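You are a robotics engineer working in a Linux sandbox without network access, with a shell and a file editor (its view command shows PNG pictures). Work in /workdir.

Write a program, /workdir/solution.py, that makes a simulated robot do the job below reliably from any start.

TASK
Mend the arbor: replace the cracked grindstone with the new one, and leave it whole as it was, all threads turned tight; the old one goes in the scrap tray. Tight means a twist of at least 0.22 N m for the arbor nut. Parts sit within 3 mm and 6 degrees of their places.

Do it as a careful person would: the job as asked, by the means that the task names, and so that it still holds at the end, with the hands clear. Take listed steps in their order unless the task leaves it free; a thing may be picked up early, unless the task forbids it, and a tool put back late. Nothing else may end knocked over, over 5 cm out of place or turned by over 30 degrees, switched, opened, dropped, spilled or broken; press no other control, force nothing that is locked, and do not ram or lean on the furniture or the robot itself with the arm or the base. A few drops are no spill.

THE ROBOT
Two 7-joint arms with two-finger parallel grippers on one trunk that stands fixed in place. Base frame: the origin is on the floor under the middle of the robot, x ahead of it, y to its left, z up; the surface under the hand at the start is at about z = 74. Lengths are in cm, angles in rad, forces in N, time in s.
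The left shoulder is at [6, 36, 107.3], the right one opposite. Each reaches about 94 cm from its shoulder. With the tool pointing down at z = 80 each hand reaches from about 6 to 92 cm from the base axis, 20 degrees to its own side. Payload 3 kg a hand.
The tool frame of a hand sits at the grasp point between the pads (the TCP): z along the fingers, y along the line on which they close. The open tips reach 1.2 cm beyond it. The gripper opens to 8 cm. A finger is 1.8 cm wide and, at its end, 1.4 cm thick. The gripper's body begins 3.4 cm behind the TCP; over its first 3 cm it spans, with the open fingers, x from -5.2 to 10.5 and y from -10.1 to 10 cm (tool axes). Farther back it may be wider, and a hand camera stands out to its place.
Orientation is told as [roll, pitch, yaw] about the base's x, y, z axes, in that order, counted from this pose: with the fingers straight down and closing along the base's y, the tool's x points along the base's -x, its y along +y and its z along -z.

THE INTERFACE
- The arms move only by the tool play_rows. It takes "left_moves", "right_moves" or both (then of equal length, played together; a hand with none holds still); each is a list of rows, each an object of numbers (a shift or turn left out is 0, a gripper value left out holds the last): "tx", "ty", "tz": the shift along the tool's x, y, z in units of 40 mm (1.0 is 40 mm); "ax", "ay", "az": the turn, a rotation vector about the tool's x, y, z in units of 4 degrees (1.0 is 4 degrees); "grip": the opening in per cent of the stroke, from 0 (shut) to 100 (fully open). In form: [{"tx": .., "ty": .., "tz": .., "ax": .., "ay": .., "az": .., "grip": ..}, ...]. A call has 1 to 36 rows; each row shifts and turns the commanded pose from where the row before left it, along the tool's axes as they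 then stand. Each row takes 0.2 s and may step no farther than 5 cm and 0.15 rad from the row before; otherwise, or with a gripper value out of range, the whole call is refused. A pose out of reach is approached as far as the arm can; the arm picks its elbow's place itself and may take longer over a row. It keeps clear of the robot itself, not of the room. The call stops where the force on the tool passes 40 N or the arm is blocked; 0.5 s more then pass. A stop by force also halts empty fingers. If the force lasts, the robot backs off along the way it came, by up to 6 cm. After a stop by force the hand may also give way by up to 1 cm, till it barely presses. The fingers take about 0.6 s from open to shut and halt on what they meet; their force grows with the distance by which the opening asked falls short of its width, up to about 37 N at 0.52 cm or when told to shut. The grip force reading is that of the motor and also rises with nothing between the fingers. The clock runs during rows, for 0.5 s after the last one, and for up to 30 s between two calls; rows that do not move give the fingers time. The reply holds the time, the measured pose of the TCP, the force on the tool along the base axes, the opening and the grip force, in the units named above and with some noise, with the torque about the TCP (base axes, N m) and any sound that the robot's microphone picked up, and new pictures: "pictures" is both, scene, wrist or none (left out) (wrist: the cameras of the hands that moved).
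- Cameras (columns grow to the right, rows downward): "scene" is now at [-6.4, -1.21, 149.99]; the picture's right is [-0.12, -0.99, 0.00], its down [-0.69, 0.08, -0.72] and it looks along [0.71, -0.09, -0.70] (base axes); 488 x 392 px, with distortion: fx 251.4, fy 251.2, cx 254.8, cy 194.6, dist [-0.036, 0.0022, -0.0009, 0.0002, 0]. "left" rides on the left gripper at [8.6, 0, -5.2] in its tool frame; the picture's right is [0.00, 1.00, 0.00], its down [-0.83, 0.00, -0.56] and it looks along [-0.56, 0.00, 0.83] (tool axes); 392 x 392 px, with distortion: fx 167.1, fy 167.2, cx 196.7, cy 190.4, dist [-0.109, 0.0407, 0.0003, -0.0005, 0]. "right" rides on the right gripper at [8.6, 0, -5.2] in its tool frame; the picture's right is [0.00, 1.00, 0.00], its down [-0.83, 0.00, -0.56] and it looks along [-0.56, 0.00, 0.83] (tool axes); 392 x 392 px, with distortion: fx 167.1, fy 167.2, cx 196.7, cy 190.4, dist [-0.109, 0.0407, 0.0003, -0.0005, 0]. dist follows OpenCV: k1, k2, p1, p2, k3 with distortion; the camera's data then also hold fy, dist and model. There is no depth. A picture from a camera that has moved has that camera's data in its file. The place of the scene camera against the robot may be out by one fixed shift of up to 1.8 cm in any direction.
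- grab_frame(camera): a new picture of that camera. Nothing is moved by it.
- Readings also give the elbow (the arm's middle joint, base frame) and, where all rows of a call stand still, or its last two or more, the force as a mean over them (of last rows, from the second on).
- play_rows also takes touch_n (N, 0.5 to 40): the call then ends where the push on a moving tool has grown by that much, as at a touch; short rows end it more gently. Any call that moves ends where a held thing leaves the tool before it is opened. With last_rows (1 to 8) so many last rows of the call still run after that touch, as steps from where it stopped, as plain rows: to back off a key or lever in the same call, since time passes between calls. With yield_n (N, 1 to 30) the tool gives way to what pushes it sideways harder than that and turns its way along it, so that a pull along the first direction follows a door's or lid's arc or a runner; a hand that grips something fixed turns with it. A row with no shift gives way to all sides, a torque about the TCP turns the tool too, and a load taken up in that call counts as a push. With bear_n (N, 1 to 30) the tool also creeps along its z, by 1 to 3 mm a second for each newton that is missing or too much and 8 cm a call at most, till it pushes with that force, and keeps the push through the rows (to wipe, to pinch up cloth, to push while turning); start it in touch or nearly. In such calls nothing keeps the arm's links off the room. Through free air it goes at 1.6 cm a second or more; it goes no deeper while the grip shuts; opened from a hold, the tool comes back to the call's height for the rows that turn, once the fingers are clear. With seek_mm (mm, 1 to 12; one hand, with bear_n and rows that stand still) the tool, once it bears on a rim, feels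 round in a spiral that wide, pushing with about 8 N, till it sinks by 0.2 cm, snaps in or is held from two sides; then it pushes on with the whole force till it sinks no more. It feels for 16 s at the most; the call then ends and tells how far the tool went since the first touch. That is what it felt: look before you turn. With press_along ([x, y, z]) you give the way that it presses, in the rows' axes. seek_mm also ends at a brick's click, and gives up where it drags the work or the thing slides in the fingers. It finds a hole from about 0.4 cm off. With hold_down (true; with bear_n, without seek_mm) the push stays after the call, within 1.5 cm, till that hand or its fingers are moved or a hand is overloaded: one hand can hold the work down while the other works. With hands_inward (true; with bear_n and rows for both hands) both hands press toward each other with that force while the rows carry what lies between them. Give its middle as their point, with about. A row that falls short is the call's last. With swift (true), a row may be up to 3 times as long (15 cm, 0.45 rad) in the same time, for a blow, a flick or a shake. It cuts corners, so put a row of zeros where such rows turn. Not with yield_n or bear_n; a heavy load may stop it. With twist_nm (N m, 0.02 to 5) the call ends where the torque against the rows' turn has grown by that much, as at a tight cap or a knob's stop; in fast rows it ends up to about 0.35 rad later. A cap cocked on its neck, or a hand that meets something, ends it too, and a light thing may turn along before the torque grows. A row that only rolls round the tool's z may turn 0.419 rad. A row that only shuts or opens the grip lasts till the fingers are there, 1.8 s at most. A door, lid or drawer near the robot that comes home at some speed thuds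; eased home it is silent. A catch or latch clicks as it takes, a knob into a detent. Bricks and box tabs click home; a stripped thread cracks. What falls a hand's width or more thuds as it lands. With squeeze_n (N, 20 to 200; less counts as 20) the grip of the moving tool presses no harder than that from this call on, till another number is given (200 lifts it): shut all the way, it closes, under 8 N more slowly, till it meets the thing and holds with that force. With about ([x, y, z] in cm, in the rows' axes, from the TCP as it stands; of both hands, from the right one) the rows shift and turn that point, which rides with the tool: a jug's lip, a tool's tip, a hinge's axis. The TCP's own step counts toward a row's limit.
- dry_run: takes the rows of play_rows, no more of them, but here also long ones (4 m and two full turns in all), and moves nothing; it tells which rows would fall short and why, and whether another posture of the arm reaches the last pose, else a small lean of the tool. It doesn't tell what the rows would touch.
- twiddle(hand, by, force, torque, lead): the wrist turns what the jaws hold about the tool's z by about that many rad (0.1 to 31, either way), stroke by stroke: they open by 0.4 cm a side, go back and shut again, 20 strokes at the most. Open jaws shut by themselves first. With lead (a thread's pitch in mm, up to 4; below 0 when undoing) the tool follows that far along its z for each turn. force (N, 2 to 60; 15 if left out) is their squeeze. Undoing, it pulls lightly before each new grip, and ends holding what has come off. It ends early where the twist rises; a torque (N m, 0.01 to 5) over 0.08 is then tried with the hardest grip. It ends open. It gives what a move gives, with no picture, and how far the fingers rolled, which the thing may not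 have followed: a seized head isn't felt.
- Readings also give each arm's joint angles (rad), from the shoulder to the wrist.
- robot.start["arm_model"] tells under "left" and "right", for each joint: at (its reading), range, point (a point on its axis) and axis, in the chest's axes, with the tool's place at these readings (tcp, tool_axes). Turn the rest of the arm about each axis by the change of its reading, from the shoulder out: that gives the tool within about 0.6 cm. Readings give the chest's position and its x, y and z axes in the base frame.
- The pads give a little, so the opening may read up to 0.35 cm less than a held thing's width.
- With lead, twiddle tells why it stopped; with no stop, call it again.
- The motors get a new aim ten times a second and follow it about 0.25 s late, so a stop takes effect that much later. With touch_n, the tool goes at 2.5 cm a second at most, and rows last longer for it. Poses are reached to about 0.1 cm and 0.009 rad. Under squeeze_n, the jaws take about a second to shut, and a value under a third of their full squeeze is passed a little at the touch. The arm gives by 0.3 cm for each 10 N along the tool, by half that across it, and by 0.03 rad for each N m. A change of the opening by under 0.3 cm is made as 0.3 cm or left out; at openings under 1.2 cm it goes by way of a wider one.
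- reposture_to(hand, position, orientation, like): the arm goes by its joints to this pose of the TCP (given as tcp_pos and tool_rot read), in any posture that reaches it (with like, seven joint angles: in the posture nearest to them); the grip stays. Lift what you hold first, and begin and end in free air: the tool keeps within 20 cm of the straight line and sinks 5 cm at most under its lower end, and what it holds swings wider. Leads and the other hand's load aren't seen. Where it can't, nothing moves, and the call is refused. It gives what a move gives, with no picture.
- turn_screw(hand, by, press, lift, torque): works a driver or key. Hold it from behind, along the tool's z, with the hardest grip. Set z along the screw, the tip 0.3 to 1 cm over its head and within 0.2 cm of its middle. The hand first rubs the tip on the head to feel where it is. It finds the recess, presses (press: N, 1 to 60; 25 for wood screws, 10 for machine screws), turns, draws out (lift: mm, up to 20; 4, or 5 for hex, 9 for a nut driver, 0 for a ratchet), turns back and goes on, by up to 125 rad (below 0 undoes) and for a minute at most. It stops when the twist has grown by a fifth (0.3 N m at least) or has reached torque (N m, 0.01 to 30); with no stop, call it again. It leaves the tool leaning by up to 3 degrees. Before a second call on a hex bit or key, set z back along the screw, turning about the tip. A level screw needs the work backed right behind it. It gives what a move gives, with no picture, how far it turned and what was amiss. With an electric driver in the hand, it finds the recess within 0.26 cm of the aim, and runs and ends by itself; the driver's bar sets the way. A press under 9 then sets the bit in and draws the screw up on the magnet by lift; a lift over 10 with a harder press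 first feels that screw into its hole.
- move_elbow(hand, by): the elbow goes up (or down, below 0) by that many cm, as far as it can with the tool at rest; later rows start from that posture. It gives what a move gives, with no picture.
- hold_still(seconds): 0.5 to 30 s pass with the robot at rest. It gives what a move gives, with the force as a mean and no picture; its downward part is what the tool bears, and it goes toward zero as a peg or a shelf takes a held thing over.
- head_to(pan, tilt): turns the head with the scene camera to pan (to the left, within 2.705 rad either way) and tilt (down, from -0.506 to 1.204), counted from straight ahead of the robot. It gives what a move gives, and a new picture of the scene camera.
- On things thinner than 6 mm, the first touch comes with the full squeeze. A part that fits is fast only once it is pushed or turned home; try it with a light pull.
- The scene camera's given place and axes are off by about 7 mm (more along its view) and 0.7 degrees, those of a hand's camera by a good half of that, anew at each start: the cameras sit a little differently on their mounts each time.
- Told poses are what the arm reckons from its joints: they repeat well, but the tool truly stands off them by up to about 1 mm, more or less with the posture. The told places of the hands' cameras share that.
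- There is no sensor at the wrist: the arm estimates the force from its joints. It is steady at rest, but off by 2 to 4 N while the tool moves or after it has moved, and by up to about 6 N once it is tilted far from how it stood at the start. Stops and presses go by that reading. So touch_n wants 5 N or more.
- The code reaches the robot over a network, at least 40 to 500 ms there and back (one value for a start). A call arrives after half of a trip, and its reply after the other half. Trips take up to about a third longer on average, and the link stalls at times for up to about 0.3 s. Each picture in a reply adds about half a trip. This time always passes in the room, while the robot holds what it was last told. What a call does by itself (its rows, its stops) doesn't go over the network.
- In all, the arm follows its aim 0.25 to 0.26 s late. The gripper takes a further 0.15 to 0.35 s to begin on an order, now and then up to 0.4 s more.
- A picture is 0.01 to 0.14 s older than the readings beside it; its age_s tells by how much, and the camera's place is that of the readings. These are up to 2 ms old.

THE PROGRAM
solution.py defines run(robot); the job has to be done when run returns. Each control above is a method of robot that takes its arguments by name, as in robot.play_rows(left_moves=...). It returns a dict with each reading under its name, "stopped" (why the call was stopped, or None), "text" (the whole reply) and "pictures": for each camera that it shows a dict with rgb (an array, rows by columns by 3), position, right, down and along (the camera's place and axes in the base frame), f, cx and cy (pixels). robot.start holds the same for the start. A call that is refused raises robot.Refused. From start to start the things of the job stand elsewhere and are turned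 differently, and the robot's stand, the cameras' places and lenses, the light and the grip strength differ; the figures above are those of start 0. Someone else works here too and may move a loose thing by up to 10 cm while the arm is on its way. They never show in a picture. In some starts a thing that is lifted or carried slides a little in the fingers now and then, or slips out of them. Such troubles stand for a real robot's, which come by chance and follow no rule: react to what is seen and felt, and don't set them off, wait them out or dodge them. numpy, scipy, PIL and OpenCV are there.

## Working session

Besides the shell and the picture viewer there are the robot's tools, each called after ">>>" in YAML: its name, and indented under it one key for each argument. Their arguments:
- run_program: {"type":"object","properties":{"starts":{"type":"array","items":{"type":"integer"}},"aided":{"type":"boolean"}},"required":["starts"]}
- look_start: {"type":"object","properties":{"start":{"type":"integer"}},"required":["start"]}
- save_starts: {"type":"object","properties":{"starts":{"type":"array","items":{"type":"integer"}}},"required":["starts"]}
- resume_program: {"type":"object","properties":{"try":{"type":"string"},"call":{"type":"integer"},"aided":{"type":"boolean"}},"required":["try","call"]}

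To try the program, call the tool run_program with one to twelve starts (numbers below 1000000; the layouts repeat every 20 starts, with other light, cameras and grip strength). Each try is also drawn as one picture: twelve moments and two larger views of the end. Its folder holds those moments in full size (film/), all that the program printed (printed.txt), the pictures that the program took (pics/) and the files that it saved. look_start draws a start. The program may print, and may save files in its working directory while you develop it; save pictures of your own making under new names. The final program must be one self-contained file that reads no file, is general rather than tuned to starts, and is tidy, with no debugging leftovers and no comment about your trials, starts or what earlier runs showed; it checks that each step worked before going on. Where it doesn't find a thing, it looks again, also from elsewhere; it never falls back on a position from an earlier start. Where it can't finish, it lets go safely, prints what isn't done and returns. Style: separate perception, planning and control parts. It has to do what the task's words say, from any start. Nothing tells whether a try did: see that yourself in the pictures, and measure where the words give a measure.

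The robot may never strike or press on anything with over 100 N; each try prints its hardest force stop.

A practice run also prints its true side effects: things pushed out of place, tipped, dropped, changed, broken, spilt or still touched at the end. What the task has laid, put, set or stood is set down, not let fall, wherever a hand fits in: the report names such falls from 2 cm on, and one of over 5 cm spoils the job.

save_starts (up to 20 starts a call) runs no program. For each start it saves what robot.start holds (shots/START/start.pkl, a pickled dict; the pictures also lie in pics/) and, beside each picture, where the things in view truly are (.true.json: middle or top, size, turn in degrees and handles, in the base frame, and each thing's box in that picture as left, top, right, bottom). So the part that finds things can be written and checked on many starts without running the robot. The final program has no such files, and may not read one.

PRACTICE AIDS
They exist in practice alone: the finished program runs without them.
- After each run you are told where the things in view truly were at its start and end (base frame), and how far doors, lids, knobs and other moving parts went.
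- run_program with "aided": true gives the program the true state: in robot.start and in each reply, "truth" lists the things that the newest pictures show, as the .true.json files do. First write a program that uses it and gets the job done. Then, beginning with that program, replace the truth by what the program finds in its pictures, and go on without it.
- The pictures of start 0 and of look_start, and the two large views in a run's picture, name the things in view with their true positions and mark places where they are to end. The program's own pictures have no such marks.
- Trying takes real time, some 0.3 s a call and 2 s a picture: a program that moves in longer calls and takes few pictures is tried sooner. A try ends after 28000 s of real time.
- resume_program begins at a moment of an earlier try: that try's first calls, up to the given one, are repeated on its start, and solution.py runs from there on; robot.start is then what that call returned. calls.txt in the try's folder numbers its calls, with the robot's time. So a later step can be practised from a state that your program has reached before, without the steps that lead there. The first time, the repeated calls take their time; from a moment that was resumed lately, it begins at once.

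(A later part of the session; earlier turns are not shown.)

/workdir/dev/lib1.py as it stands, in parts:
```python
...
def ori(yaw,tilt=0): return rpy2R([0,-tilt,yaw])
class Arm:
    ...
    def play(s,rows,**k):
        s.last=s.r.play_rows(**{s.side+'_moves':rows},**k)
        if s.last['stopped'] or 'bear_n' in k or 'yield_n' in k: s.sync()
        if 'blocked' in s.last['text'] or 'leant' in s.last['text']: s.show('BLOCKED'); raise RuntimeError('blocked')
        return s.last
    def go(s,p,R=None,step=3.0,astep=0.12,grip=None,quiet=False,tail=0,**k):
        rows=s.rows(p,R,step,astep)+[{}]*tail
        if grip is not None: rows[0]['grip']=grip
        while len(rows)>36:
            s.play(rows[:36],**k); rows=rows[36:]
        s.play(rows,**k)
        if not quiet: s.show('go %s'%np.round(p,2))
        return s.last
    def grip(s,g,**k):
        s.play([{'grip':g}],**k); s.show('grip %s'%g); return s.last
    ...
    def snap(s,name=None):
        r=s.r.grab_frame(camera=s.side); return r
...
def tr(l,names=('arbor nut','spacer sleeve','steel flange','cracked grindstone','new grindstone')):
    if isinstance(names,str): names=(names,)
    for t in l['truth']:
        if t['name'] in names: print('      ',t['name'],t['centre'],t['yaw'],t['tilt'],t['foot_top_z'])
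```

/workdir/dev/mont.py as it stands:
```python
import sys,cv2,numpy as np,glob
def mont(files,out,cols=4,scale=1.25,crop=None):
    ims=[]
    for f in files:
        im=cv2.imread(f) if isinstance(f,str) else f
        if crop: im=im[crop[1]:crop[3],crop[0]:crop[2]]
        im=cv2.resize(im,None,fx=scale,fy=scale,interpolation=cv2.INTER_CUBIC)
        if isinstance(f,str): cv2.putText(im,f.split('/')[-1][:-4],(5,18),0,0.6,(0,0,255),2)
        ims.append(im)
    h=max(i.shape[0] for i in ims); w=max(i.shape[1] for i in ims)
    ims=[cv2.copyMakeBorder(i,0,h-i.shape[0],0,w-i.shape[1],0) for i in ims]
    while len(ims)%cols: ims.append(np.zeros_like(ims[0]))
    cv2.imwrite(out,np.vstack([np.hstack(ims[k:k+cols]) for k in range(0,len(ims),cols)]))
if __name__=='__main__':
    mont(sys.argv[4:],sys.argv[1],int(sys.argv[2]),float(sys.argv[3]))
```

```bash
cd /workdir; cut -c1-250 runs/005_start0/printed.txt
```

```text
2.4 go [ 45  35 112] -> [44.96, 35.02, 111.98] [-0.004, 0.0, 0.0] F [-1.1, -0.4, 1.2] M [0.1, -0.04, 0.03] gap 8.0 0.1 ey 37.58 
5.3 go [ 71.5 -11.   92. ] -> [71.43, -10.95, 92.08] [-0.002, 0.002, -0.003] F [-4.3, 1.4, -1.4] M [-0.17, -0.47, -0.02] gap 5.6 0.1 ey -29.01 
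6.1 go [ 71.5 -11.   92. ] -> [71.43, -10.95, 92.02] [0.0, 0.002, -0.003] F [-2.3, -1.3, -2.5] M [0.16, -0.3, 0.05] gap 5.6 0.0 ey -29.01 
6.8 go [ 71.5 -11.   92. ] -> [71.43, -10.96, 92.03] [0.0, 0.002, -0.003] F [-2.4, -1.3, -2.6] M [0.15, -0.33, 0.04] gap 5.6 0.0 ey -29.01 
7.6 go [ 71.54 -11.    92.  ] -> [71.53, -10.99, 92.04] [0.0, 0.002, -0.003] F [-2.0, -1.8, -3.0] M [0.08, -0.28, 0.13] gap 5.6 0.0 ey -29.01 
8.3 go [ 71.58 -11.    92.  ] -> [71.52, -10.99, 92.03] [0.0, 0.002, -0.003] F [-2.1, -1.9, -2.8] M [0.08, -0.29, 0.13] gap 5.6 0.1 ey -29.01 
9.1 go [ 71.62 -11.    92.  ] -> [71.64, -10.98, 92.05] [0.0, 0.002, -0.003] F [-1.8, -1.4, -3.3] M [0.01, -0.17, 0.06] gap 5.6 0.1 ey -29.0 
9.8 go [ 71.66 -11.    92.  ] -> [71.63, -10.98, 92.03] [0.0, 0.002, -0.003] F [-1.7, -1.5, -3.4] M [0.01, -0.15, 0.05] gap 5.6 0.0 ey -29.0 
11.0 go [ 71.62 -11.    92.  ] -> [71.63, -10.98, 92.04] [0.0, 0.002, -0.003] F [-1.7, -1.7, -3.4] M [0.04, -0.16, 0.05] gap 5.6 0.1 ey -29.0 
12.2 go [ 71.58 -11.    92.  ] -> [71.52, -10.94, 92.03] [0.0, 0.002, -0.003] F [-1.5, -0.5, -3.0] M [0.0, -0.15, 0.14] gap 5.6 0.1 ey -29.01 
13.3 go [ 71.54 -11.    92.  ] -> [71.53, -10.95, 92.03] [0.0, 0.002, -0.003] F [-1.7, -0.5, -3.0] M [0.01, -0.17, 0.15] gap 5.6 0.1 ey -29.01 
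14.5 go [ 71.5 -11.   92. ] -> [71.53, -10.95, 92.03] [0.0, 0.002, -0.003] F [-1.7, -0.5, -3.0] M [0.01, -0.17, 0.16] gap 5.6 0.0 ey -29.01 
15.4 go [ 71.5 -10.   92. ] -> [71.47, -9.95, 92.05] [0.0, 0.002, -0.003] F [-3.0, -0.7, -2.3] M [0.07, -0.34, 0.01] gap 5.6 0.1 ey -28.61 
16.1 go [71.5 -9.  92. ] -> [71.42, -8.9, 91.99] [0.0, 0.002, -0.003] F [-2.3, -1.6, -0.7] M [0.14, -0.31, 0.06] gap 5.6 0.0 ey -28.18 
16.9 go [71.5 -8.  92. ] -> [71.48, -8.04, 92.05] [0.0, 0.002, -0.003] F [-0.7, -2.6, -1.3] M [0.39, -0.12, 0.06] gap 5.6 0.1 ey -27.81 
18.1 go [71.5 -9.  92. ] -> [71.47, -8.92, 92.01] [0.0, 0.002, -0.003] F [-1.3, 0.4, -2.3] M [-0.03, -0.08, 0.03] gap 5.6 0.1 ey -28.19 
19.2 go [ 71.5 -10.   92. ] -> [71.52, -9.98, 92.02] [0.0, 0.002, -0.003] F [-2.0, 1.9, -2.5] M [-0.21, -0.17, 0.06] gap 5.6 0.0 ey -28.6 
20.4 go [ 71.5 -11.   92. ] -> [71.45, -10.98, 92.01] [0.0, 0.002, -0.003] F [-2.4, 1.0, -0.5] M [-0.14, -0.16, 0.07] gap 5.6 0.1 ey -29.01 
21.1 go [ 71.54 -11.01  91.99] -> [71.45, -10.98, 92.01] [0.0, 0.002, -0.003] F [-2.4, 1.0, -0.4] M [-0.13, -0.15, 0.08] gap 5.6 0.1 ey -29.01 
21.9 go [ 71.57 -11.03  91.99] -> [71.57, -10.99, 92.01] [0.0, 0.002, -0.003] F [-3.2, 0.9, -1.1] M [-0.12, -0.34, -0.01] gap 5.6 0.2 ey -29.0 
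22.6 go [ 71.52 -11.03  91.98] -> [71.48, -10.97, 91.98] [0.0, 0.002, -0.003] F [-2.2, -1.2, 0.1] M [0.1, -0.22, -0.03] gap 5.6 0.0 ey -29.0 
23.4 go [ 71.54 -11.06  91.99] -> [71.48, -10.99, 91.97] [0.0, 0.002, -0.003] F [-2.4, -1.3, 0.0] M [0.12, -0.23, -0.03] gap 5.6 0.0 ey -29.0 
25.4 go [ 71.5 -11.   86.7] -> [71.41, -10.91, 86.71] [0.005, 0.0, -0.801] F [-3.5, -0.4, -0.8] M [0.1, -0.4, 0.13] gap 5.6 0.0 ey -26.7 
36.5 twiddle -> [71.47, -11.24, 86.73] [0.002, 0.0, 1.604] F [-1.9, -0.4, -0.8] M [0.04, -0.21, 0.09] gap 5.18 0.1 ey -32.39 ['fingers rolled: -2.409', 'strokes: 2']
51.4 twiddle -> [71.45, -11.13, 86.83] [-0.009, 0.001, 1.6] F [-1.6, -0.3, -0.4] M [0.02, -0.21, 0.07] gap 5.15 0.0 ey -31.99 ['fingers rolled: -2.409', 'strokes: 2']
66.3 twiddle -> [71.47, -11.16, 86.9] [-0.007, 0.0, 1.6] F [-0.8, -0.3, -1.4] M [-0.15, -0.04, 0.06] gap 5.15 0.0 ey -31.8 ['fingers rolled: -2.409', 'strokes: 2']
81.1 twiddle -> [71.39, -11.19, 86.96] [0.004, 0.0, 1.602] F [-2.5, -0.8, -2.5] M [0.09, -0.29, 0.15] gap 5.15 0.1 ey -31.6 ['fingers rolled: -2.409', 'strokes: 2']
96.5 twiddle -> [71.49, -11.12, 87.14] [0.002, 0.0, 1.603] F [-1.4, -0.1, -2.5] M [-0.05, -0.17, 0.04] gap 5.15 0.0 ey -31.41 ['fingers rolled: -2.409', 'strokes: 2']
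111.8 twiddle -> [71.48, -11.19, 87.2] [0.0, -0.002, 1.603] F [-2.6, 1.4, -1.7] M [-0.08, -0.31, 0.07] gap 5.18 0.1 ey -31.3 ['fingers rolled: -2.409', 'strokes: 2']
126.8 twiddle -> [71.47, -11.13, 87.22] [0.004, -0.002, 1.597] F [-1.3, 1.3, -1.6] M [-0.21, -0.22, 0.01] gap 5.15 0.0 ey -31.2 ['fingers rolled: -2.409', 'strokes: 2']
141.8 twiddle -> [71.47, -11.16, 87.29] [0.0, -0.002, 1.607] F [-1.5, 0.2, -1.4] M [-0.03, -0.19, 0.0] gap 5.18 0.1 ey -31.19 ['fingers rolled: -2.409', 'strokes: 2']
157.1 twiddle -> [71.48, -11.14, 87.33] [0.0, -0.001, 1.601] F [-0.4, -0.2, -1.5] M [0.06, -0.08, 0.09] gap 5.15 0.1 ey -31.1 ['fingers rolled: -2.409', 'strokes: 2']
172.4 twiddle -> [71.49, -11.14, 87.38] [0.003, 0.0, 1.602] F [-2.3, 0.0, -1.9] M [0.03, -0.2, 0.06] gap 5.15 0.0 ey -31.02 ['fingers rolled: -2.409', 'strokes: 2']
187.3 twiddle -> [71.48, -11.22, 87.45] [0.005, 0.0, 1.6] F [-2.5, 0.2, -2.2] M [0.0, -0.35, 0.02] gap 5.18 0.0 ey -31.0 ['fingers rolled: -2.409', 'strokes: 2']
202.6 twiddle -> [71.48, -11.17, 87.48] [-0.002, -0.003, 1.601] F [-1.0, 1.3, -0.6] M [-0.12, -0.17, 0.21] gap 5.15 0.0 ey -31.0 ['fingers rolled: -2.409', 'strokes: 2']
217.6 twiddle -> [71.49, -11.2, 87.52] [0.002, 0.002, 1.605] F [-1.8, -0.2, -0.8] M [0.12, -0.16, 0.11] gap 5.18 0.1 ey -30.9 ['fingers rolled: -2.409', 'strokes: 2']
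233.5 twiddle -> [71.48, -11.14, 87.62] [-0.001, 0.002, 1.6] F [-2.4, 0.5, -0.8] M [-0.11, -0.25, 0.08] gap 5.15 0.1 ey -30.88 ['fingers rolled: -2.409', 'strokes: 2']
257.0 twiddle -> [71.48, -11.1, 87.7] [-0.002, -0.003, 1.579] F [-3.3, 0.6, -1.4] M [-0.05, -0.49, -0.08] gap 5.15 0.0 ey -30.89 ['fingers rolled: -2.409', 'strokes: 3']
280.1 twiddle -> [71.51, -11.11, 87.84] [0.002, -0.002, 1.574] F [-0.4, -0.8, -0.7] M [0.02, -0.21, 0.11] gap 5.15 0.0 ey -30.9 ['fingers rolled: -2.409', 'strokes: 3']
303.2 twiddle -> [71.45, -11.09, 87.86] [0.002, -0.002, 1.574] F [-2.5, -0.7, 0.4] M [0.13, -0.35, 0.06] gap 5.12 0.0 ey -30.81 ['fingers rolled: -2.409', 'strokes: 3']
326.7 twiddle -> [71.45, -11.01, 87.91] [0.002, 0.002, 1.578] F [-0.6, 0.2, -1.9] M [0.05, -0.21, 0.14] gap 5.12 0.1 ey -30.8 ['fingers rolled: -2.409', 'strokes: 3']
350.3 twiddle -> [71.49, -11.13, 87.98] [0.002, -0.003, 1.579] F [-1.8, 0.0, -1.4] M [0.17, -0.22, 0.03] gap 5.12 0.0 ey -30.9 ['fingers rolled: -2.409', 'strokes: 3']
373.5 twiddle -> [71.49, -11.09, 88.05] [0.002, -0.003, 1.585] F [-1.0, 0.3, 0.0] M [0.06, -0.22, 0.1] gap 5.12 0.1 ey -30.89 ['fingers rolled: -2.409', 'strokes: 3']
396.8 twiddle -> [71.48, -11.1, 88.13] [0.002, 0.002, 1.576] F [-2.7, -1.1, 0.6] M [0.1, -0.42, 0.02] gap 5.12 0.0 ey -30.79 ['fingers rolled: -2.409', 'strokes: 3']
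419.9 twiddle -> [71.46, -11.09, 88.23] [0.001, 0.003, 1.573] F [-1.7, -0.2, -1.5] M [0.11, -0.27, 0.1] gap 5.12 0.0 ey -30.79 ['fingers rolled: -2.409', 'strokes: 3']
       arbor nut [71.5, -11.0, 87.2] 39.0 0 [86.5, 88.0]
```

```bash
cd /workdir; cat > dev/e3.py <<'EOF'
def run(robot):
    A=Arm(robot,'right')
    c=np.array([71.5,-11.1,0]); D=ori(0)
    A.go(c+[0,0,87.6],D,quiet=True); A.snap()
    A.grip(0,squeeze_n=25)
    A.go(c+[0,0,88.2],step=0.1,touch_n=6); tr(A.snap(),'arbor nut')
    A.go(c+[0,0,92],step=1.5,quiet=True); A.snap()
    park={'arbor nut':[58,-32],'spacer sleeve':[66,-36],'steel flange':[50,-36]}
    A.go(park['arbor nut']+[92],quiet=True); A.go(park['arbor nut']+[76.3],quiet=True); A.snap()
    A.go(park['arbor nut']+[74.3],step=0.15,touch_n=6); tr(A.snap(),'arbor nut')
    A.grip(65); A.go(park['arbor nut']+[80],quiet=True); tr(A.snap(),'arbor nut'); A.go(park['arbor nut']+[92],quiet=True)
    for name,z in (('spacer sleeve',85.7),('steel flange',84.8)):
        A.go(c+[0,0,92],D,grip=70,quiet=True); A.snap(); A.go(c+[0,0,z],D,step=1.5); A.snap()
        A.grip(0,squeeze_n=25); tr(A.snap(),name)
        A.go(c+[0,0,90],D,step=0.5); tr(A.snap(),name)
        A.go(park[name]+[90],quiet=True); A.go(park[name]+[76.3],quiet=True); A.snap()
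        A.go(park[name]+[74.3],step=0.15,touch_n=6); tr(A.snap(),name)
        A.grip(70); A.go(park[name]+[80],quiet=True); tr(A.snap(),name); A.go(park[name]+[92],quiet=True)
    name='cracked grindstone'
    A.go(c+[0,0,92],D,grip=100,quiet=True); A.snap(); A.go(c+[0,0,83.2],D,step=1.5); A.snap()
    A.grip(0,squeeze_n=40); tr(A.snap(),name)
    A.go(c+[0,0,92],D,step=0.5); tr(A.snap(),name)
    A.go([60,0,92],quiet=True);A.go([60,0,77.3],quiet=True);A.go([60,0,75.5],step=0.15,touch_n=6);A.grip(100);A.go([60,0,82],quiet=True);tr(A.snap(),name);A.go([60,0,92],quiet=True)
    A.go(c+[0,0,92],D,quiet=True); A.snap(); A.go(c+[0,0,88],D,quiet=True); A.snap(); A.go(c+[-4,0,87],D,quiet=True); A.snap()
    A.go(c+[-4,0,92],D)
EOF
cat dev/lib1.py dev/e3.py > solution.py
```

```text
(no output)
```

>>> resume_program:
  try: "005_start0"
  call: 67
  aided: true

```text
start 0: the program ran to its end; ended at 504 s after 72 calls; force stops 0; side effects: none; picture: runs/006_start0/film.png
truly, at the start (base frame, cm): new grindstone middle [57.0, -19.3, 75.2], turned 134.0 degrees; steel flange middle [71.5, -11.0, 83.8], turned -90.0 degrees; spacer sleeve middle [71.5, -11.0, 85.0], turned -90.0 degrees; arbor nut middle [71.5, -11.0, 86.4], turned -90.0 degrees; cracked grindstone middle [71.5, -11.0, 82.1], turned -90.0 degrees; arbor tray top [73.0, 12.2, 74.4], turned -118.0 degrees; polish bar middle [64.0, 28.5, 74.8], turned 3.0 degrees; scrap tray middle [73.0, 12.2, 75.5], turned -118.0 degrees; dressing stick middle [79.5, 28.5, 74.8], turned -4.0 degrees; brown mailer right inner wall middle [64.8, 40.6, 74.1], turned to 0.0 degrees (shut 90.0, open 0.0); brown mailer right wall top middle [64.8, 44.5, 74.1], turned to 0.0 degrees (shut 90.0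, open 0.0)
truly, at the end (base frame, cm): steel flange middle [71.5, -10.9, 80.5], turned -90.0 degrees; new grindstone middle [57.0, -19.3, 75.2], turned 134.0 degrees; steel flange middle [59.9, 0.1, 76.9], turned -90.0 degrees; spacer sleeve middle [66.2, -36.0, 74.7], turned -90.0 degrees; arbor nut middle [58.1, -32.0, 74.7], turned 39.0 degrees; cracked grindstone middle [59.9, 0.2, 75.2], turned -90.0 degrees; arbor tray top [73.0, 12.2, 74.4], turned -118.0 degrees; leaflet middle [90.3, -21.8, 87.3], turned -93.0 degrees; scrap tray middle [73.0, 12.2, 75.5], turned -118.0 degrees; brown mailer right front ear middle [55.3, 49.9, 74.1], turned to -0.0 degrees (shut 90.0, open 0.0); polish bar middle [64.0, 28.5, 74.8], turned 3.0 degrees; brown mailer right inner wall middle [64.8, 40.6, 74.1], turned to 0.0 degrees (shut 90.0, open 0.0); brown mailer right wall top middle [64.8, 44.5, 74.1], turned to 0.0 degrees (shut 90.0, open 0.0); brown mailer right outer wall middle [64.8, 48.5, 74.1], turned to -0.0 degrees (shut 90.0, open 0.0); dressing stick middle [79.5, 28.5, 74.8], turned -4.0 degrees
truly, parts that move: brown mailer right inner wall turns from 90 (shut) to 0 (open) degrees: 0 at the start, 0 to 0 on the way, 0 at the end; brown mailer right wall top turns from 90 (shut) to 0 (open) degrees: 0 at the start, 0 to 0 on the way, 0 at the end; brown mailer right front ear turns from 90 (shut) to 0 (open) degrees: -0 at the start, -0 to -0 on the way, -0 at the end; brown mailer right outer wall turns from 90 (shut) to 0 (open) degrees: -0 at the start, -0 to -0 on the way, -0 at the end
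 0.003] F [-1.9, 1.1, 0.2] M [-0.05, -0.3, 0.04] gap 5.6 0.0 ey -35.79 
       spacer sleeve [66.2, -36.0, 74.7] -90.0 0 [74.0, 75.4]
464.1 go [ 71.5 -11.1  84.8] -> [71.51, -11.1, 84.88] [-0.002, 0.0, 0.004] F [-0.6, -0.6, -0.9] M [0.11, -0.16, 0.02] gap 5.6 0.0 ey -27.09 
466.1 grip 0 -> [71.49, -11.11, 84.79] [-0.002, 0.002, 0.004] F [-0.3, -0.5, -1.5] M [0.12, -0.11, 0.1] gap 3.71 20.4 ey -27.11 
       steel flange [71.5, -11.0, 83.9] -90.0 0 [83.4, 84.3]
467.6 go [ 71.5 -11.1  90. ] -> [71.48, -11.09, 87.28] [0.0, 0.0, 0.004] F [-2.1, 0.0, -1.9] M [0.02, -0.29, 0.09] gap 3.14 0.0 ey -27.4 ['stopped in row 6 (right hand): the held thing left the tool; the commanded pose is now the measured one']
       steel flange [71.5, -11.0, 83.9] -90.0 0 [83.4, 84.3]
475.1 go [ 50.  -36.   74.3] -> [49.97, -36.04, 75.19] [0.0, -0.002, 0.0] F [-0.9, -0.3, -0.1] M [0.14, -0.09, 0.23] gap 0.0 21.7 ey -35.68 ["stopped in row 11 (right hand): the force on the tool changed by as much as was asked; the commanded pose now lies on the row's line, as far along as the tool got"]
       steel flange [71.5, -11.0, 83.9] -90.0 0 [83.4, 84.3]
476.5 grip 70 -> [49.97, -36.05, 75.19] [0.0, -0.002, 0.0] F [-0.8, 0.0, -0.8] M [0.11, -0.13, 0.25] gap 5.66 0.1 ey -35.68 
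       steel flange [71.5, -11.0, 83.9] -90.0 0 [83.4, 84.3]
483.5 go [ 71.5 -11.1  83.2] -> [71.47, -11.07, 83.22] [0.0, -0.002, 0.0] F [-1.4, -2.3, -0.7] M [0.25, -0.18, 0.13] gap 8.0 0.0 ey -27.18 
485.2 grip 0 -> [71.43, -11.05, 83.11] [0.0, -0.002, 0.0] F [-1.2, -1.3, -0.3] M [0.18, -0.22, 0.15] gap 5.54 37.2 ey -27.19 
       cracked grindstone [71.5, -11.0, 82.2] -90.0 0 [80.9, 83.4]
489.5 go [ 71.5 -11.1  92. ] -> [71.37, -11.06, 91.99] [0.0, -0.002, 0.0] F [-1.4, 0.3, -5.4] M [0.01, -0.15, 0.02] gap 5.54 37.3 ey -28.11 
       cracked grindstone [71.4, -10.9, 91.0] -90.0 0 [89.8, 92.3]
495.2 go [60.   0.  75.5] -> [59.84, 0.05, 76.28] [0.0, 0.005, 0.007] F [-1.1, 0.0, -1.3] M [0.11, -0.17, 0.15] gap 5.54 37.0 ey -22.11 ["stopped in row 9 (right hand): the force on the tool changed by as much as was asked; the commanded pose now lies on the row's line, as far along as the tool got"]
496.4 grip 100 -> [59.84, 0.05, 76.29] [0.0, 0.005, 0.007] F [-1.7, -0.3, 0.8] M [0.16, -0.29, 0.12] gap 8.0 0.0 ey -22.11 
       cracked grindstone [59.9, 0.2, 75.2] -90.0 0 [74.0, 76.5]
503.7 go [ 67.5 -11.1  92. ] -> [67.43, -11.18, 92.01] [-0.002, -0.003, 0.0] F [-0.8, -1.9, -3.0] M [0.22, -0.18, 0.05] gap 8.0 0.0 ey -28.51
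```

```bash
cd /workdir; ls runs/006_start0/pics/*right.png | wc -l;  python3 dev/mont.py view/m.png 5 1.0 $(ls runs/006_start0/pics/*right.png | tail -n 27 | sed -n '3,8p;9p;11,15p;17,18p;20,27p' | head -20 ); head -12 runs/006_start0/printed.txt | cut -c1-250
```

```text
28
427.7 grip 0 -> [71.5, -11.12, 87.56] [-0.003, 0.005, 0.003] F [-2.5, -0.4, 0.1] M [0.1, -0.28, 0.07] gap 3.36 21.6 ey -27.1 
429.1 go [ 71.5 -11.1  88.2] -> [71.51, -11.12, 87.55] [-0.003, 0.005, 0.003] F [-0.8, 0.4, -1.9] M [0.1, -0.21, 0.22] gap 3.36 21.8 ey -27.1 ["stopped in row 4 (right hand): the force on the tool changed by as much as was asked; the commanded pose n
       arbor nut [71.5, -11.0, 87.2] 39.0 0 [86.5, 88.0]
437.2 go [ 58.  -32.   74.3] -> [58.05, -31.96, 75.21] [-0.002, 0.005, 0.002] F [-0.7, 1.0, 0.0] M [-0.01, -0.05, 0.3] gap 3.36 22.3 ey -33.79 ["stopped in row 10 (right hand): the force on the tool changed by as much as was asked; the commanded pose
       arbor nut [58.1, -31.8, 74.8] 39.0 0 [74.1, 75.6]
438.5 grip 65 -> [58.01, -32.06, 75.21] [-0.002, 0.003, 0.002] F [-1.2, 1.8, -0.3] M [-0.08, -0.17, 0.26] gap 5.15 0.0 ey -33.91 
       arbor nut [58.1, -32.0, 74.7] 39.0 0 [74.0, 75.5]
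444.9 go [ 71.5 -11.1  85.7] -> [71.36, -11.05, 85.69] [-0.002, 0.003, 0.004] F [-2.6, -2.1, -1.4] M [0.21, -0.49, 0.22] gap 5.57 0.1 ey -27.1 
447.3 grip 0 -> [71.33, -11.07, 85.65] [-0.002, 0.003, 0.004] F [-3.1, -1.1, -1.0] M [0.23, -0.5, 0.19] gap 2.11 22.0 ey -27.1 
       spacer sleeve [71.5, -11.0, 85.0] -90.0 0 [84.3, 85.7]
449.8 go [ 71.5 -11.1  90. ] -> [71.36, -11.12, 89.95] [-0.002, 0.005, 0.004] F [-1.8, -0.7, -2.3] M [0.14, -0.28, 0.04] gap 2.11 22.4 ey -27.5 
       spacer sleeve [71.5, -11.0, 89.3] -90.0 0 [88.6, 90.0]
```

View /workdir/view/m.png

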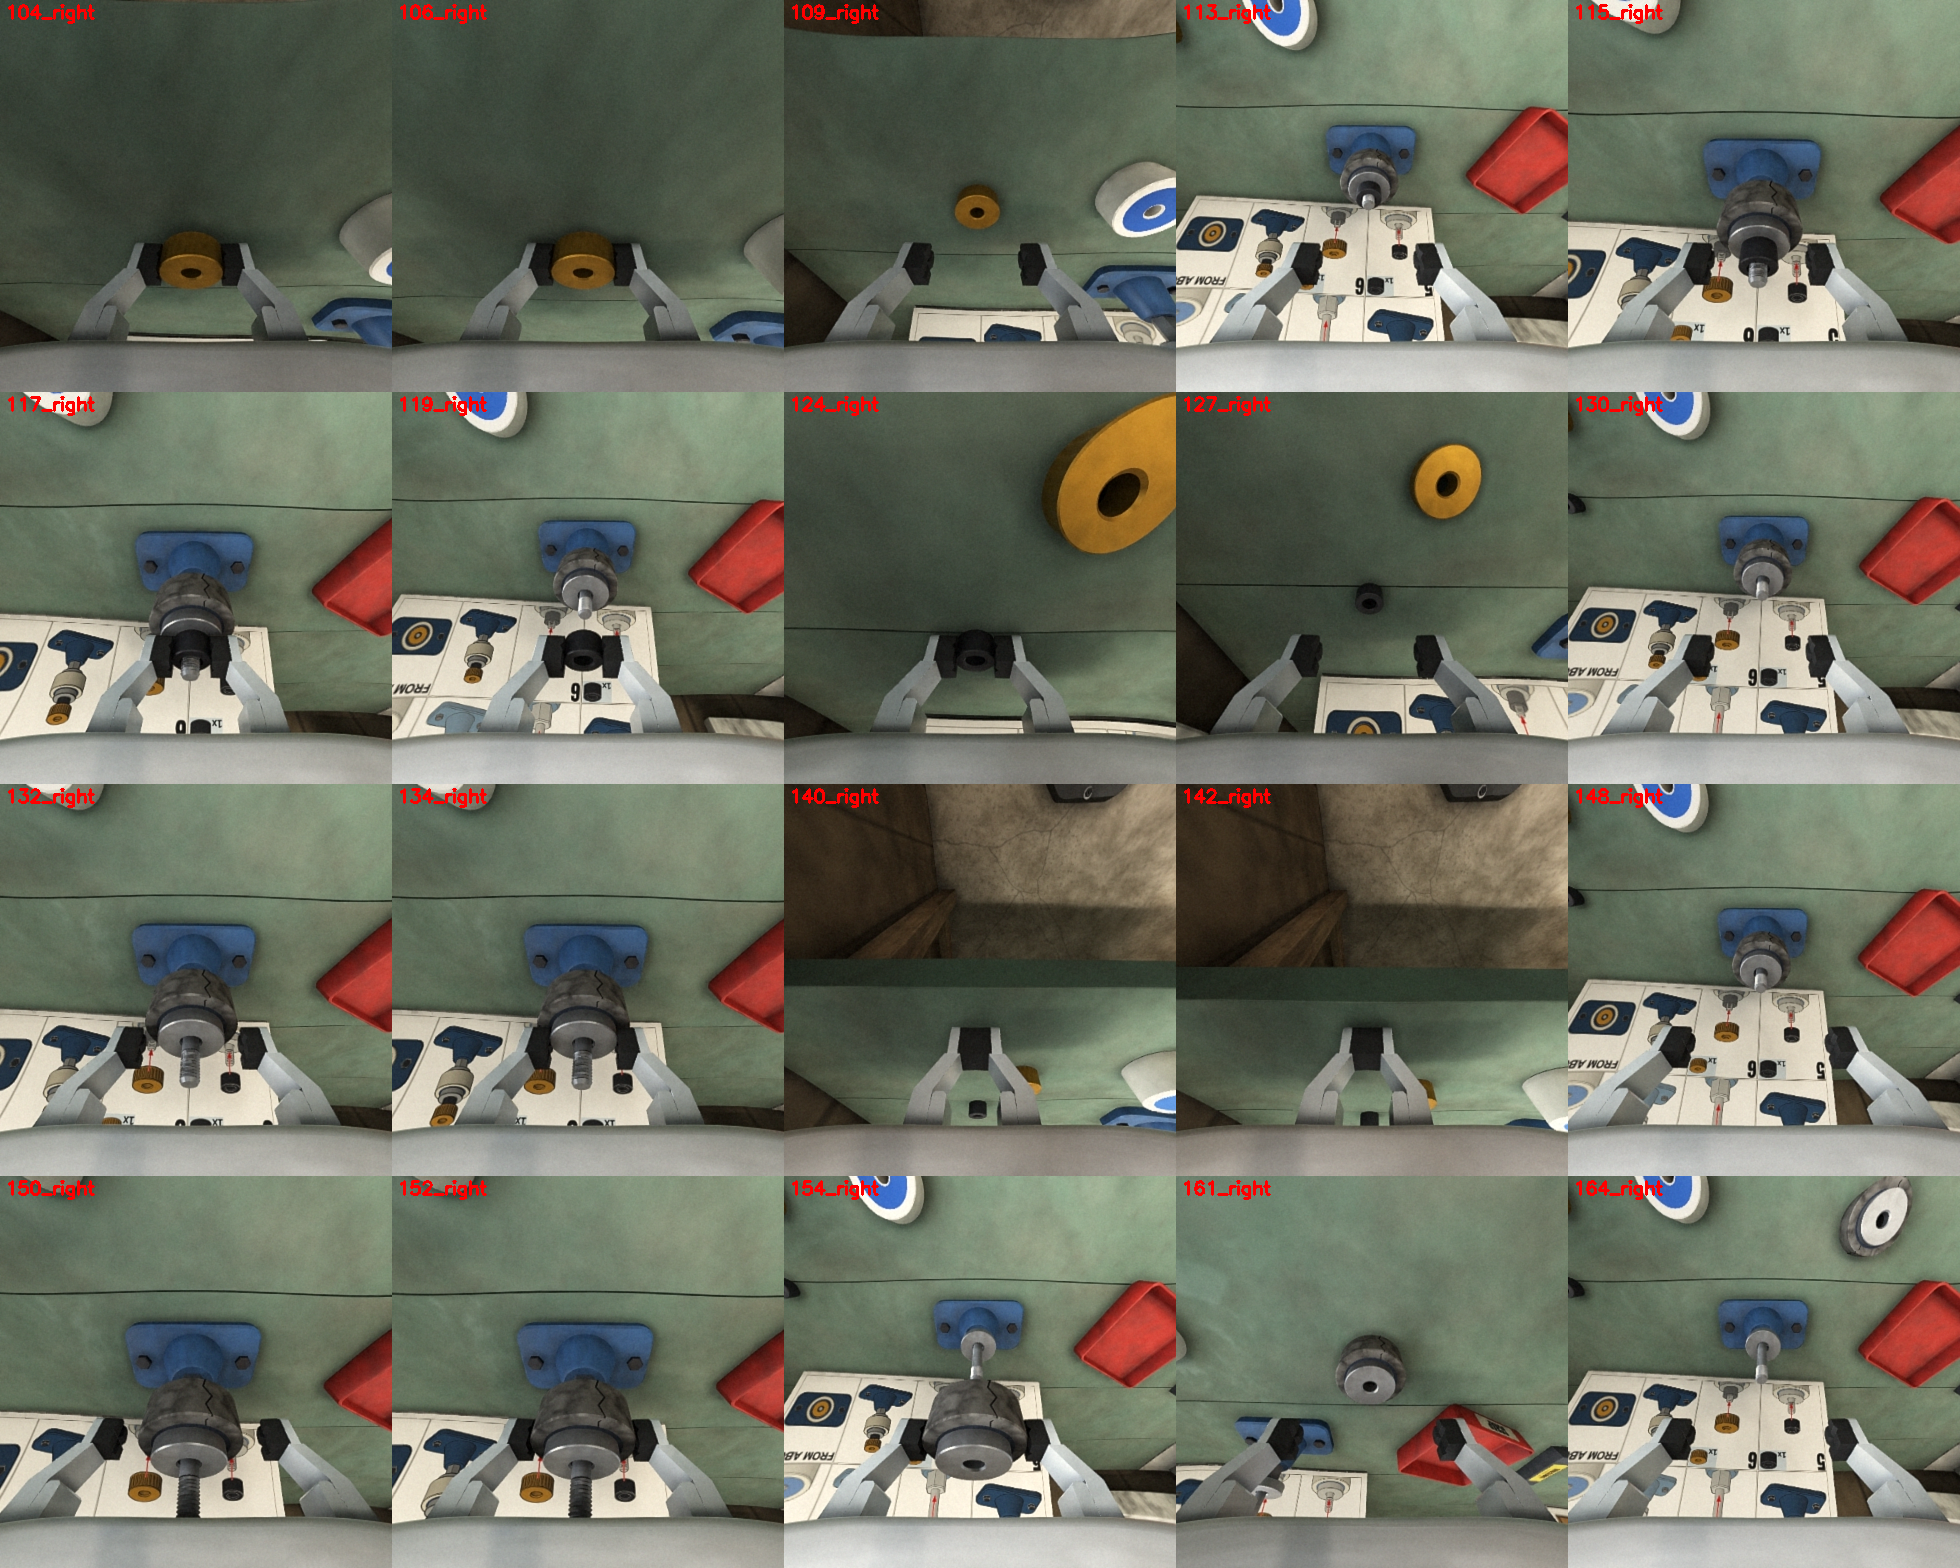

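```bash
cd /workdir; python3 -c "
import sys; sys.path.insert(0,'dev')
from mont import mont
P='runs/006_start0/pics/'
import glob
print(sorted(glob.glob(P+'*right.png'))[-6:])
mont([P+'132_right.png',P+'134_right.png',P+'119_right.png',P+'115_right.png']+sorted(glob.glob(P+'*right.png'))[-2:],'view/m.png',3,3.6,crop=(110,170,280,340))
"
```

```text
['runs/006_start0/pics/152_right.png', 'runs/006_start0/pics/154_right.png', 'runs/006_start0/pics/161_right.png', 'runs/006_start0/pics/164_right.png', 'runs/006_start0/pics/166_right.png', 'runs/006_start0/pics/168_right.png']
```

View /workdir/view/m.png

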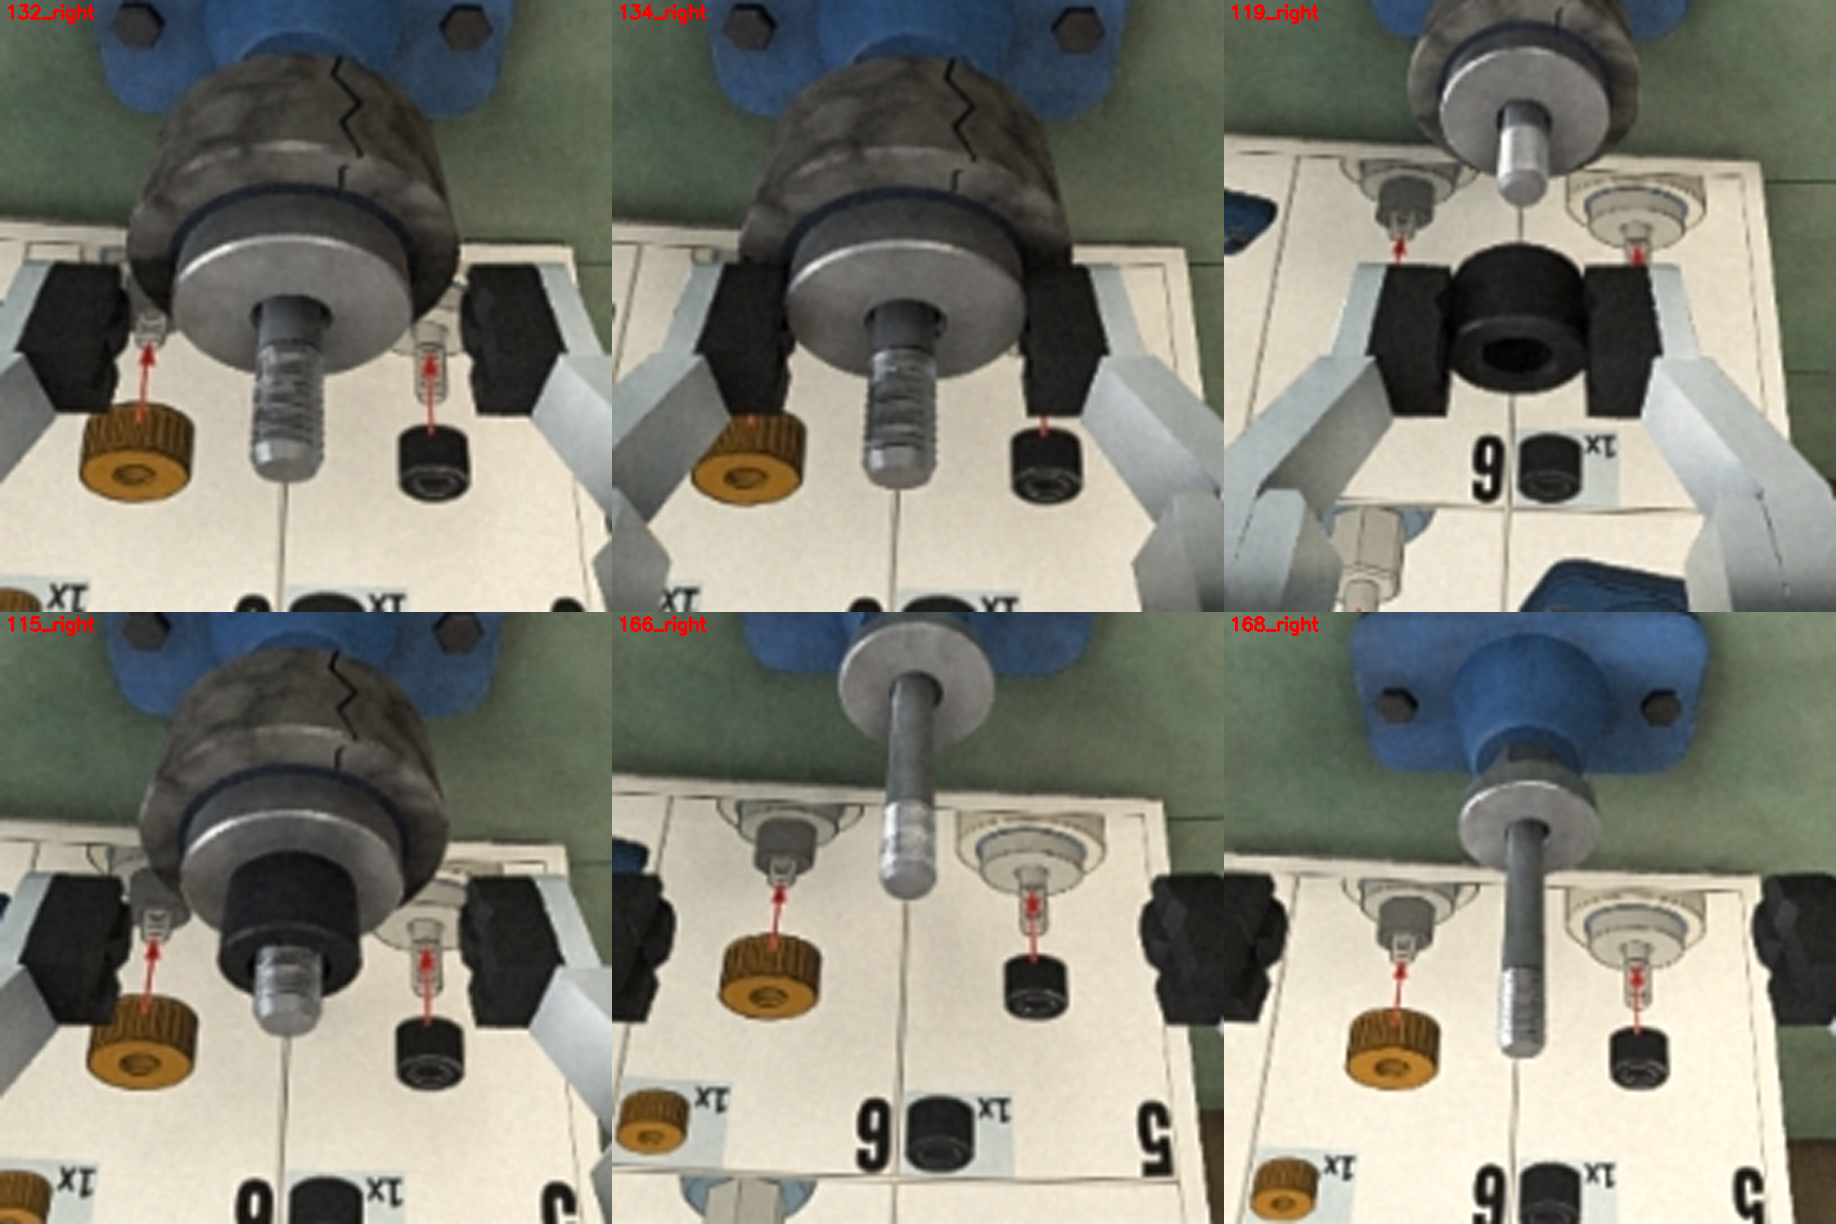

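```bash
cd /workdir; sed -n '92,104p' runs/006_start0/calls.txt | tr '\n' ';'
cat > dev/e3.py <<'EOF'
def run(robot):
    A=Arm(robot,'right')
    c=np.array([71.5,-11.1,0]); D=ori(0); name='steel flange'
    for z,sq in ((84.8,60),(84.8,25),(84.7,25),(85.0,25),(85.15,25)):
        print(z,sq)
        A.go(c+[0,0,z],D,step=1.5,grip=70,quiet=True)
        A.grip(0,squeeze_n=sq)
        A.go(c+[0,0,90],D,step=0.5); tr(A.snap(),name)
        if not A.last['stopped']: A.go(c+[0,0,84],D,step=0.3,touch_n=8)
        A.play([{'grip':70}])
EOF
cat dev/lib1.py dev/e3.py > solution.py
```

```text
92 452.2 s play_rows;93 453.8 s play_rows;94 453.8 s grab_frame;95 456.4 s play_rows;96 456.4 s grab_frame;97 457.6 s play_rows;98 458.6 s play_rows;99 458.7 s grab_frame;100 460.1 s play_rows;101 462.4 s play_rows;102 462.5 s grab_frame;103 464.1 s play_rows;104 464.1 s grab_frame;
```

>>> resume_program:
  try: "006_start0"
  call: 103
  aided: true

```text
start 0: the program ran to its end; ended at 519 s after 30 calls; force stops 0; side effects: none; picture: runs/007_start0/film.png
truly, at the start (base frame, cm): new grindstone middle [57.0, -19.3, 75.2], turned 134.0 degrees; steel flange middle [71.5, -11.0, 83.8], turned -90.0 degrees; spacer sleeve middle [71.5, -11.0, 85.0], turned -90.0 degrees; arbor nut middle [71.5, -11.0, 86.4], turned -90.0 degrees; cracked grindstone middle [71.5, -11.0, 82.1], turned -90.0 degrees; arbor tray top [73.0, 12.2, 74.4], turned -118.0 degrees; polish bar middle [64.0, 28.5, 74.8], turned 3.0 degrees; scrap tray middle [73.0, 12.2, 75.5], turned -118.0 degrees; dressing stick middle [79.5, 28.5, 74.8], turned -4.0 degrees; brown mailer right inner wall middle [64.8, 40.6, 74.1], turned to 0.0 degrees (shut 90.0, open 0.0); brown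 mailer right wall top middle [64.8, 44.5, 74.1], turned to 0.0 degrees (shut 90.0, open 0.0)
truly, at the end (base frame, cm): new grindstone middle [57.0, -19.3, 75.2], turned 134.0 degrees; steel flange middle [71.6, -11.0, 83.9], turned -90.0 degrees; spacer sleeve middle [71.6, -11.0, 85.0], turned -85.0 degrees; arbor nut middle [58.1, -32.0, 74.7], turned 39.0 degrees; cracked grindstone middle [71.5, -11.0, 82.2], turned -90.0 degrees; arbor tray top [73.0, 12.2, 74.4], turned -118.0 degrees; leaflet middle [90.3, -21.8, 87.3], turned -93.0 degrees; scrap tray middle [73.0, 12.2, 75.5], turned -118.0 degrees; polish bar middle [64.0, 28.5, 74.8], turned 3.0 degrees; dressing stick middle [79.5, 28.5, 74.8], turned -4.0 degrees; brown mailer right front ear middle [55.3, 49.9, 74.1], turned to -0.0 degrees (shut 90.0, open 0.0); brown mailer right inner wall middle [64.8, 40.6, 74.1], turned to 0.0 degrees (shut 90.0, open 0.0); brown mailer right wall top middle [64.8, 44.5, 74.1], turned to 0.0 degrees (shut 90.0, open 0.0); brown mailer right outer wall middle [64.8, 48.5, 74.1], turned to -0.0 degrees (shut 90.0, open 0.0)
truly, parts that move: brown mailer right inner wall turns from 90 (shut) to 0 (open) degrees: 0 at the start, 0 to 0 on the way, 0 at the end; brown mailer right wall top turns from 90 (shut) to 0 (open) degrees: 0 at the start, 0 to 0 on the way, 0 at the end; brown mailer right front ear turns from 90 (shut) to 0 (open) degrees: -0 at the start, -0 to -0 on the way, -0 at the end; brown mailer right outer wall turns from 90 (shut) to 0 (open) degrees: -0 at the start, -0 to -0 on the way, -0 at the end
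, 0.3, -1.1] M [0.15, -0.14, 0.21] gap 3.68 20.3 ey -27.1 
480.7 go [ 71.5 -11.1  90. ] -> [71.46, -11.19, 89.99] [0.0, 0.002, -0.005] F [-1.8, 0.2, -3.3] M [0.04, -0.26, 0.14] gap 3.68 21.3 ey -27.69 
       steel flange [71.5, -11.1, 89.0] -90.0 0 [88.5, 89.5]
485.4 go [ 71.5 -11.1  84. ] -> [71.51, -11.12, 84.83] [0.0, 0.002, -0.005] F [-2.3, -1.7, 0.2] M [0.23, -0.34, 0.17] gap 3.68 21.2 ey -27.1 ["stopped in row 20 (right hand): the force on the tool changed by as much as was asked; the commanded pose now lies on the row's line, as far along as the tool got"]
84.7 25
489.3 grip 0 -> [71.45, -11.09, 84.71] [0.0, 0.0, 0.004] F [-1.7, -0.6, -1.2] M [0.15, -0.26, 0.15] gap 3.71 21.5 ey -27.11 
492.1 go [ 71.5 -11.1  90. ] -> [71.45, -11.15, 89.94] [0.0, 0.002, 0.004] F [-2.9, -0.2, -3.1] M [0.09, -0.41, 0.06] gap 3.71 21.3 ey -27.7 
       steel flange [71.6, -11.0, 89.1] -90.0 0 [88.6, 89.5]
496.7 go [ 71.5 -11.1  84. ] -> [71.46, -11.07, 84.71] [0.0, 0.0, 0.004] F [-1.4, -0.5, -0.3] M [0.15, -0.28, 0.24] gap 3.71 21.6 ey -27.1 ["stopped in row 20 (right hand): the force on the tool changed by as much as was asked; the commanded pose now lies on the row's line, as far along as the tool got"]
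85.0 25
500.2 grip 0 -> [71.5, -11.15, 84.99] [0.0, 0.0, -0.005] F [-0.7, -0.2, -2.3] M [0.0, -0.22, 0.16] gap 3.68 22.0 ey -27.09 
502.7 go [ 71.5 -11.1  90. ] -> [71.46, -11.17, 89.96] [0.0, 0.0, -0.005] F [-1.9, 0.1, -4.7] M [0.06, -0.35, 0.07] gap 3.68 22.2 ey -27.6 
       steel flange [71.5, -11.1, 88.9] -90.0 0 [88.4, 89.3]
507.1 go [ 71.5 -11.1  84. ] -> [71.49, -11.13, 84.96] [0.0, -0.002, -0.005] F [-2.3, 0.5, 1.0] M [-0.06, -0.42, 0.2] gap 3.68 22.1 ey -27.09 ["stopped in row 19 (right hand): the force on the tool changed by as much as was asked; the commanded pose now lies on the row's line, as far along as the tool got"]
85.15 25
510.8 grip 0 -> [71.5, -11.09, 85.15] [0.0, -0.002, 0.003] F [-1.6, 0.1, -1.6] M [0.03, -0.38, 0.15] gap 3.68 20.9 ey -27.21 
513.3 go [ 71.5 -11.1  90. ] -> [71.5, -11.14, 89.98] [0.0, 0.0, 0.003] F [-1.5, -1.5, -2.4] M [0.22, -0.36, 0.07] gap 3.68 21.6 ey -27.59 
       steel flange [71.5, -11.0, 88.6] -90.0 0 [88.2, 89.1]
517.5 go [ 71.5 -11.1  84. ] -> [71.52, -11.07, 85.16] [0.0, -0.002, 0.005] F [-1.3, -0.5, 2.6] M [0.21, -0.21, 0.29] gap 3.68 21.5 ey -27.11 ["stopped in row 18 (right hand): the force on the tool changed by as much as was asked; the commanded pose now lies on the row's line, as far along as the tool got"]
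```

```bash
cd /workdir; head -14 runs/007_start0/printed.txt | cut -c1-230
```

```text
84.8 60
467.2 grip 0 -> [71.46, -11.13, 84.8] [-0.001, -0.003, 0.002] F [-1.0, 0.3, -0.4] M [-0.01, -0.22, 0.12] gap 3.68 37.0 ey -27.1 
469.9 go [ 71.5 -11.1  90. ] -> [71.48, -11.14, 89.98] [0.0, -0.003, 0.002] F [-0.9, -0.3, -4.5] M [0.08, -0.23, 0.0] gap 3.68 37.1 ey -27.71 
       steel flange [71.5, -11.0, 89.0] -90.0 0 [88.6, 89.5]
474.5 go [ 71.5 -11.1  84. ] -> [71.5, -11.07, 84.79] [0.0, -0.003, 0.002] F [-4.6, 0.1, 0.1] M [0.01, -0.47, 0.08] gap 3.68 36.7 ey -27.1 ["stopped in row 20 (right hand): the force on the tool changed by as much as was asked; th
84.8 25
478.0 grip 0 -> [71.5, -11.18, 84.83] [0.0, 0.002, -0.005] F [-2.0, 0.3, -1.1] M [0.15, -0.14, 0.21] gap 3.68 20.3 ey -27.1 
480.7 go [ 71.5 -11.1  90. ] -> [71.46, -11.19, 89.99] [0.0, 0.002, -0.005] F [-1.8, 0.2, -3.3] M [0.04, -0.26, 0.14] gap 3.68 21.3 ey -27.69 
       steel flange [71.5, -11.1, 89.0] -90.0 0 [88.5, 89.5]
485.4 go [ 71.5 -11.1  84. ] -> [71.51, -11.12, 84.83] [0.0, 0.002, -0.005] F [-2.3, -1.7, 0.2] M [0.23, -0.34, 0.17] gap 3.68 21.2 ey -27.1 ["stopped in row 20 (right hand): the force on the tool changed by as much as was asked; 
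84.7 25
489.3 grip 0 -> [71.45, -11.09, 84.71] [0.0, 0.0, 0.004] F [-1.7, -0.6, -1.2] M [0.15, -0.26, 0.15] gap 3.71 21.5 ey -27.11 
492.1 go [ 71.5 -11.1  90. ] -> [71.45, -11.15, 89.94] [0.0, 0.002, 0.004] F [-2.9, -0.2, -3.1] M [0.09, -0.41, 0.06] gap 3.71 21.3 ey -27.7 
       steel flange [71.6, -11.0, 89.1] -90.0 0 [88.6, 89.5]
```

```bash
cd /workdir; ls runs/007_start0/pics | grep png | tr '\n' ' '; python3 dev/mont.py view/m.png 5 0.9 $(ls runs/007_start0/pics/*right.png | tail -n 12 | head -10)
```

```text
138_right.png 144_right.png 151_right.png 157_right.png 163_right.png 
```

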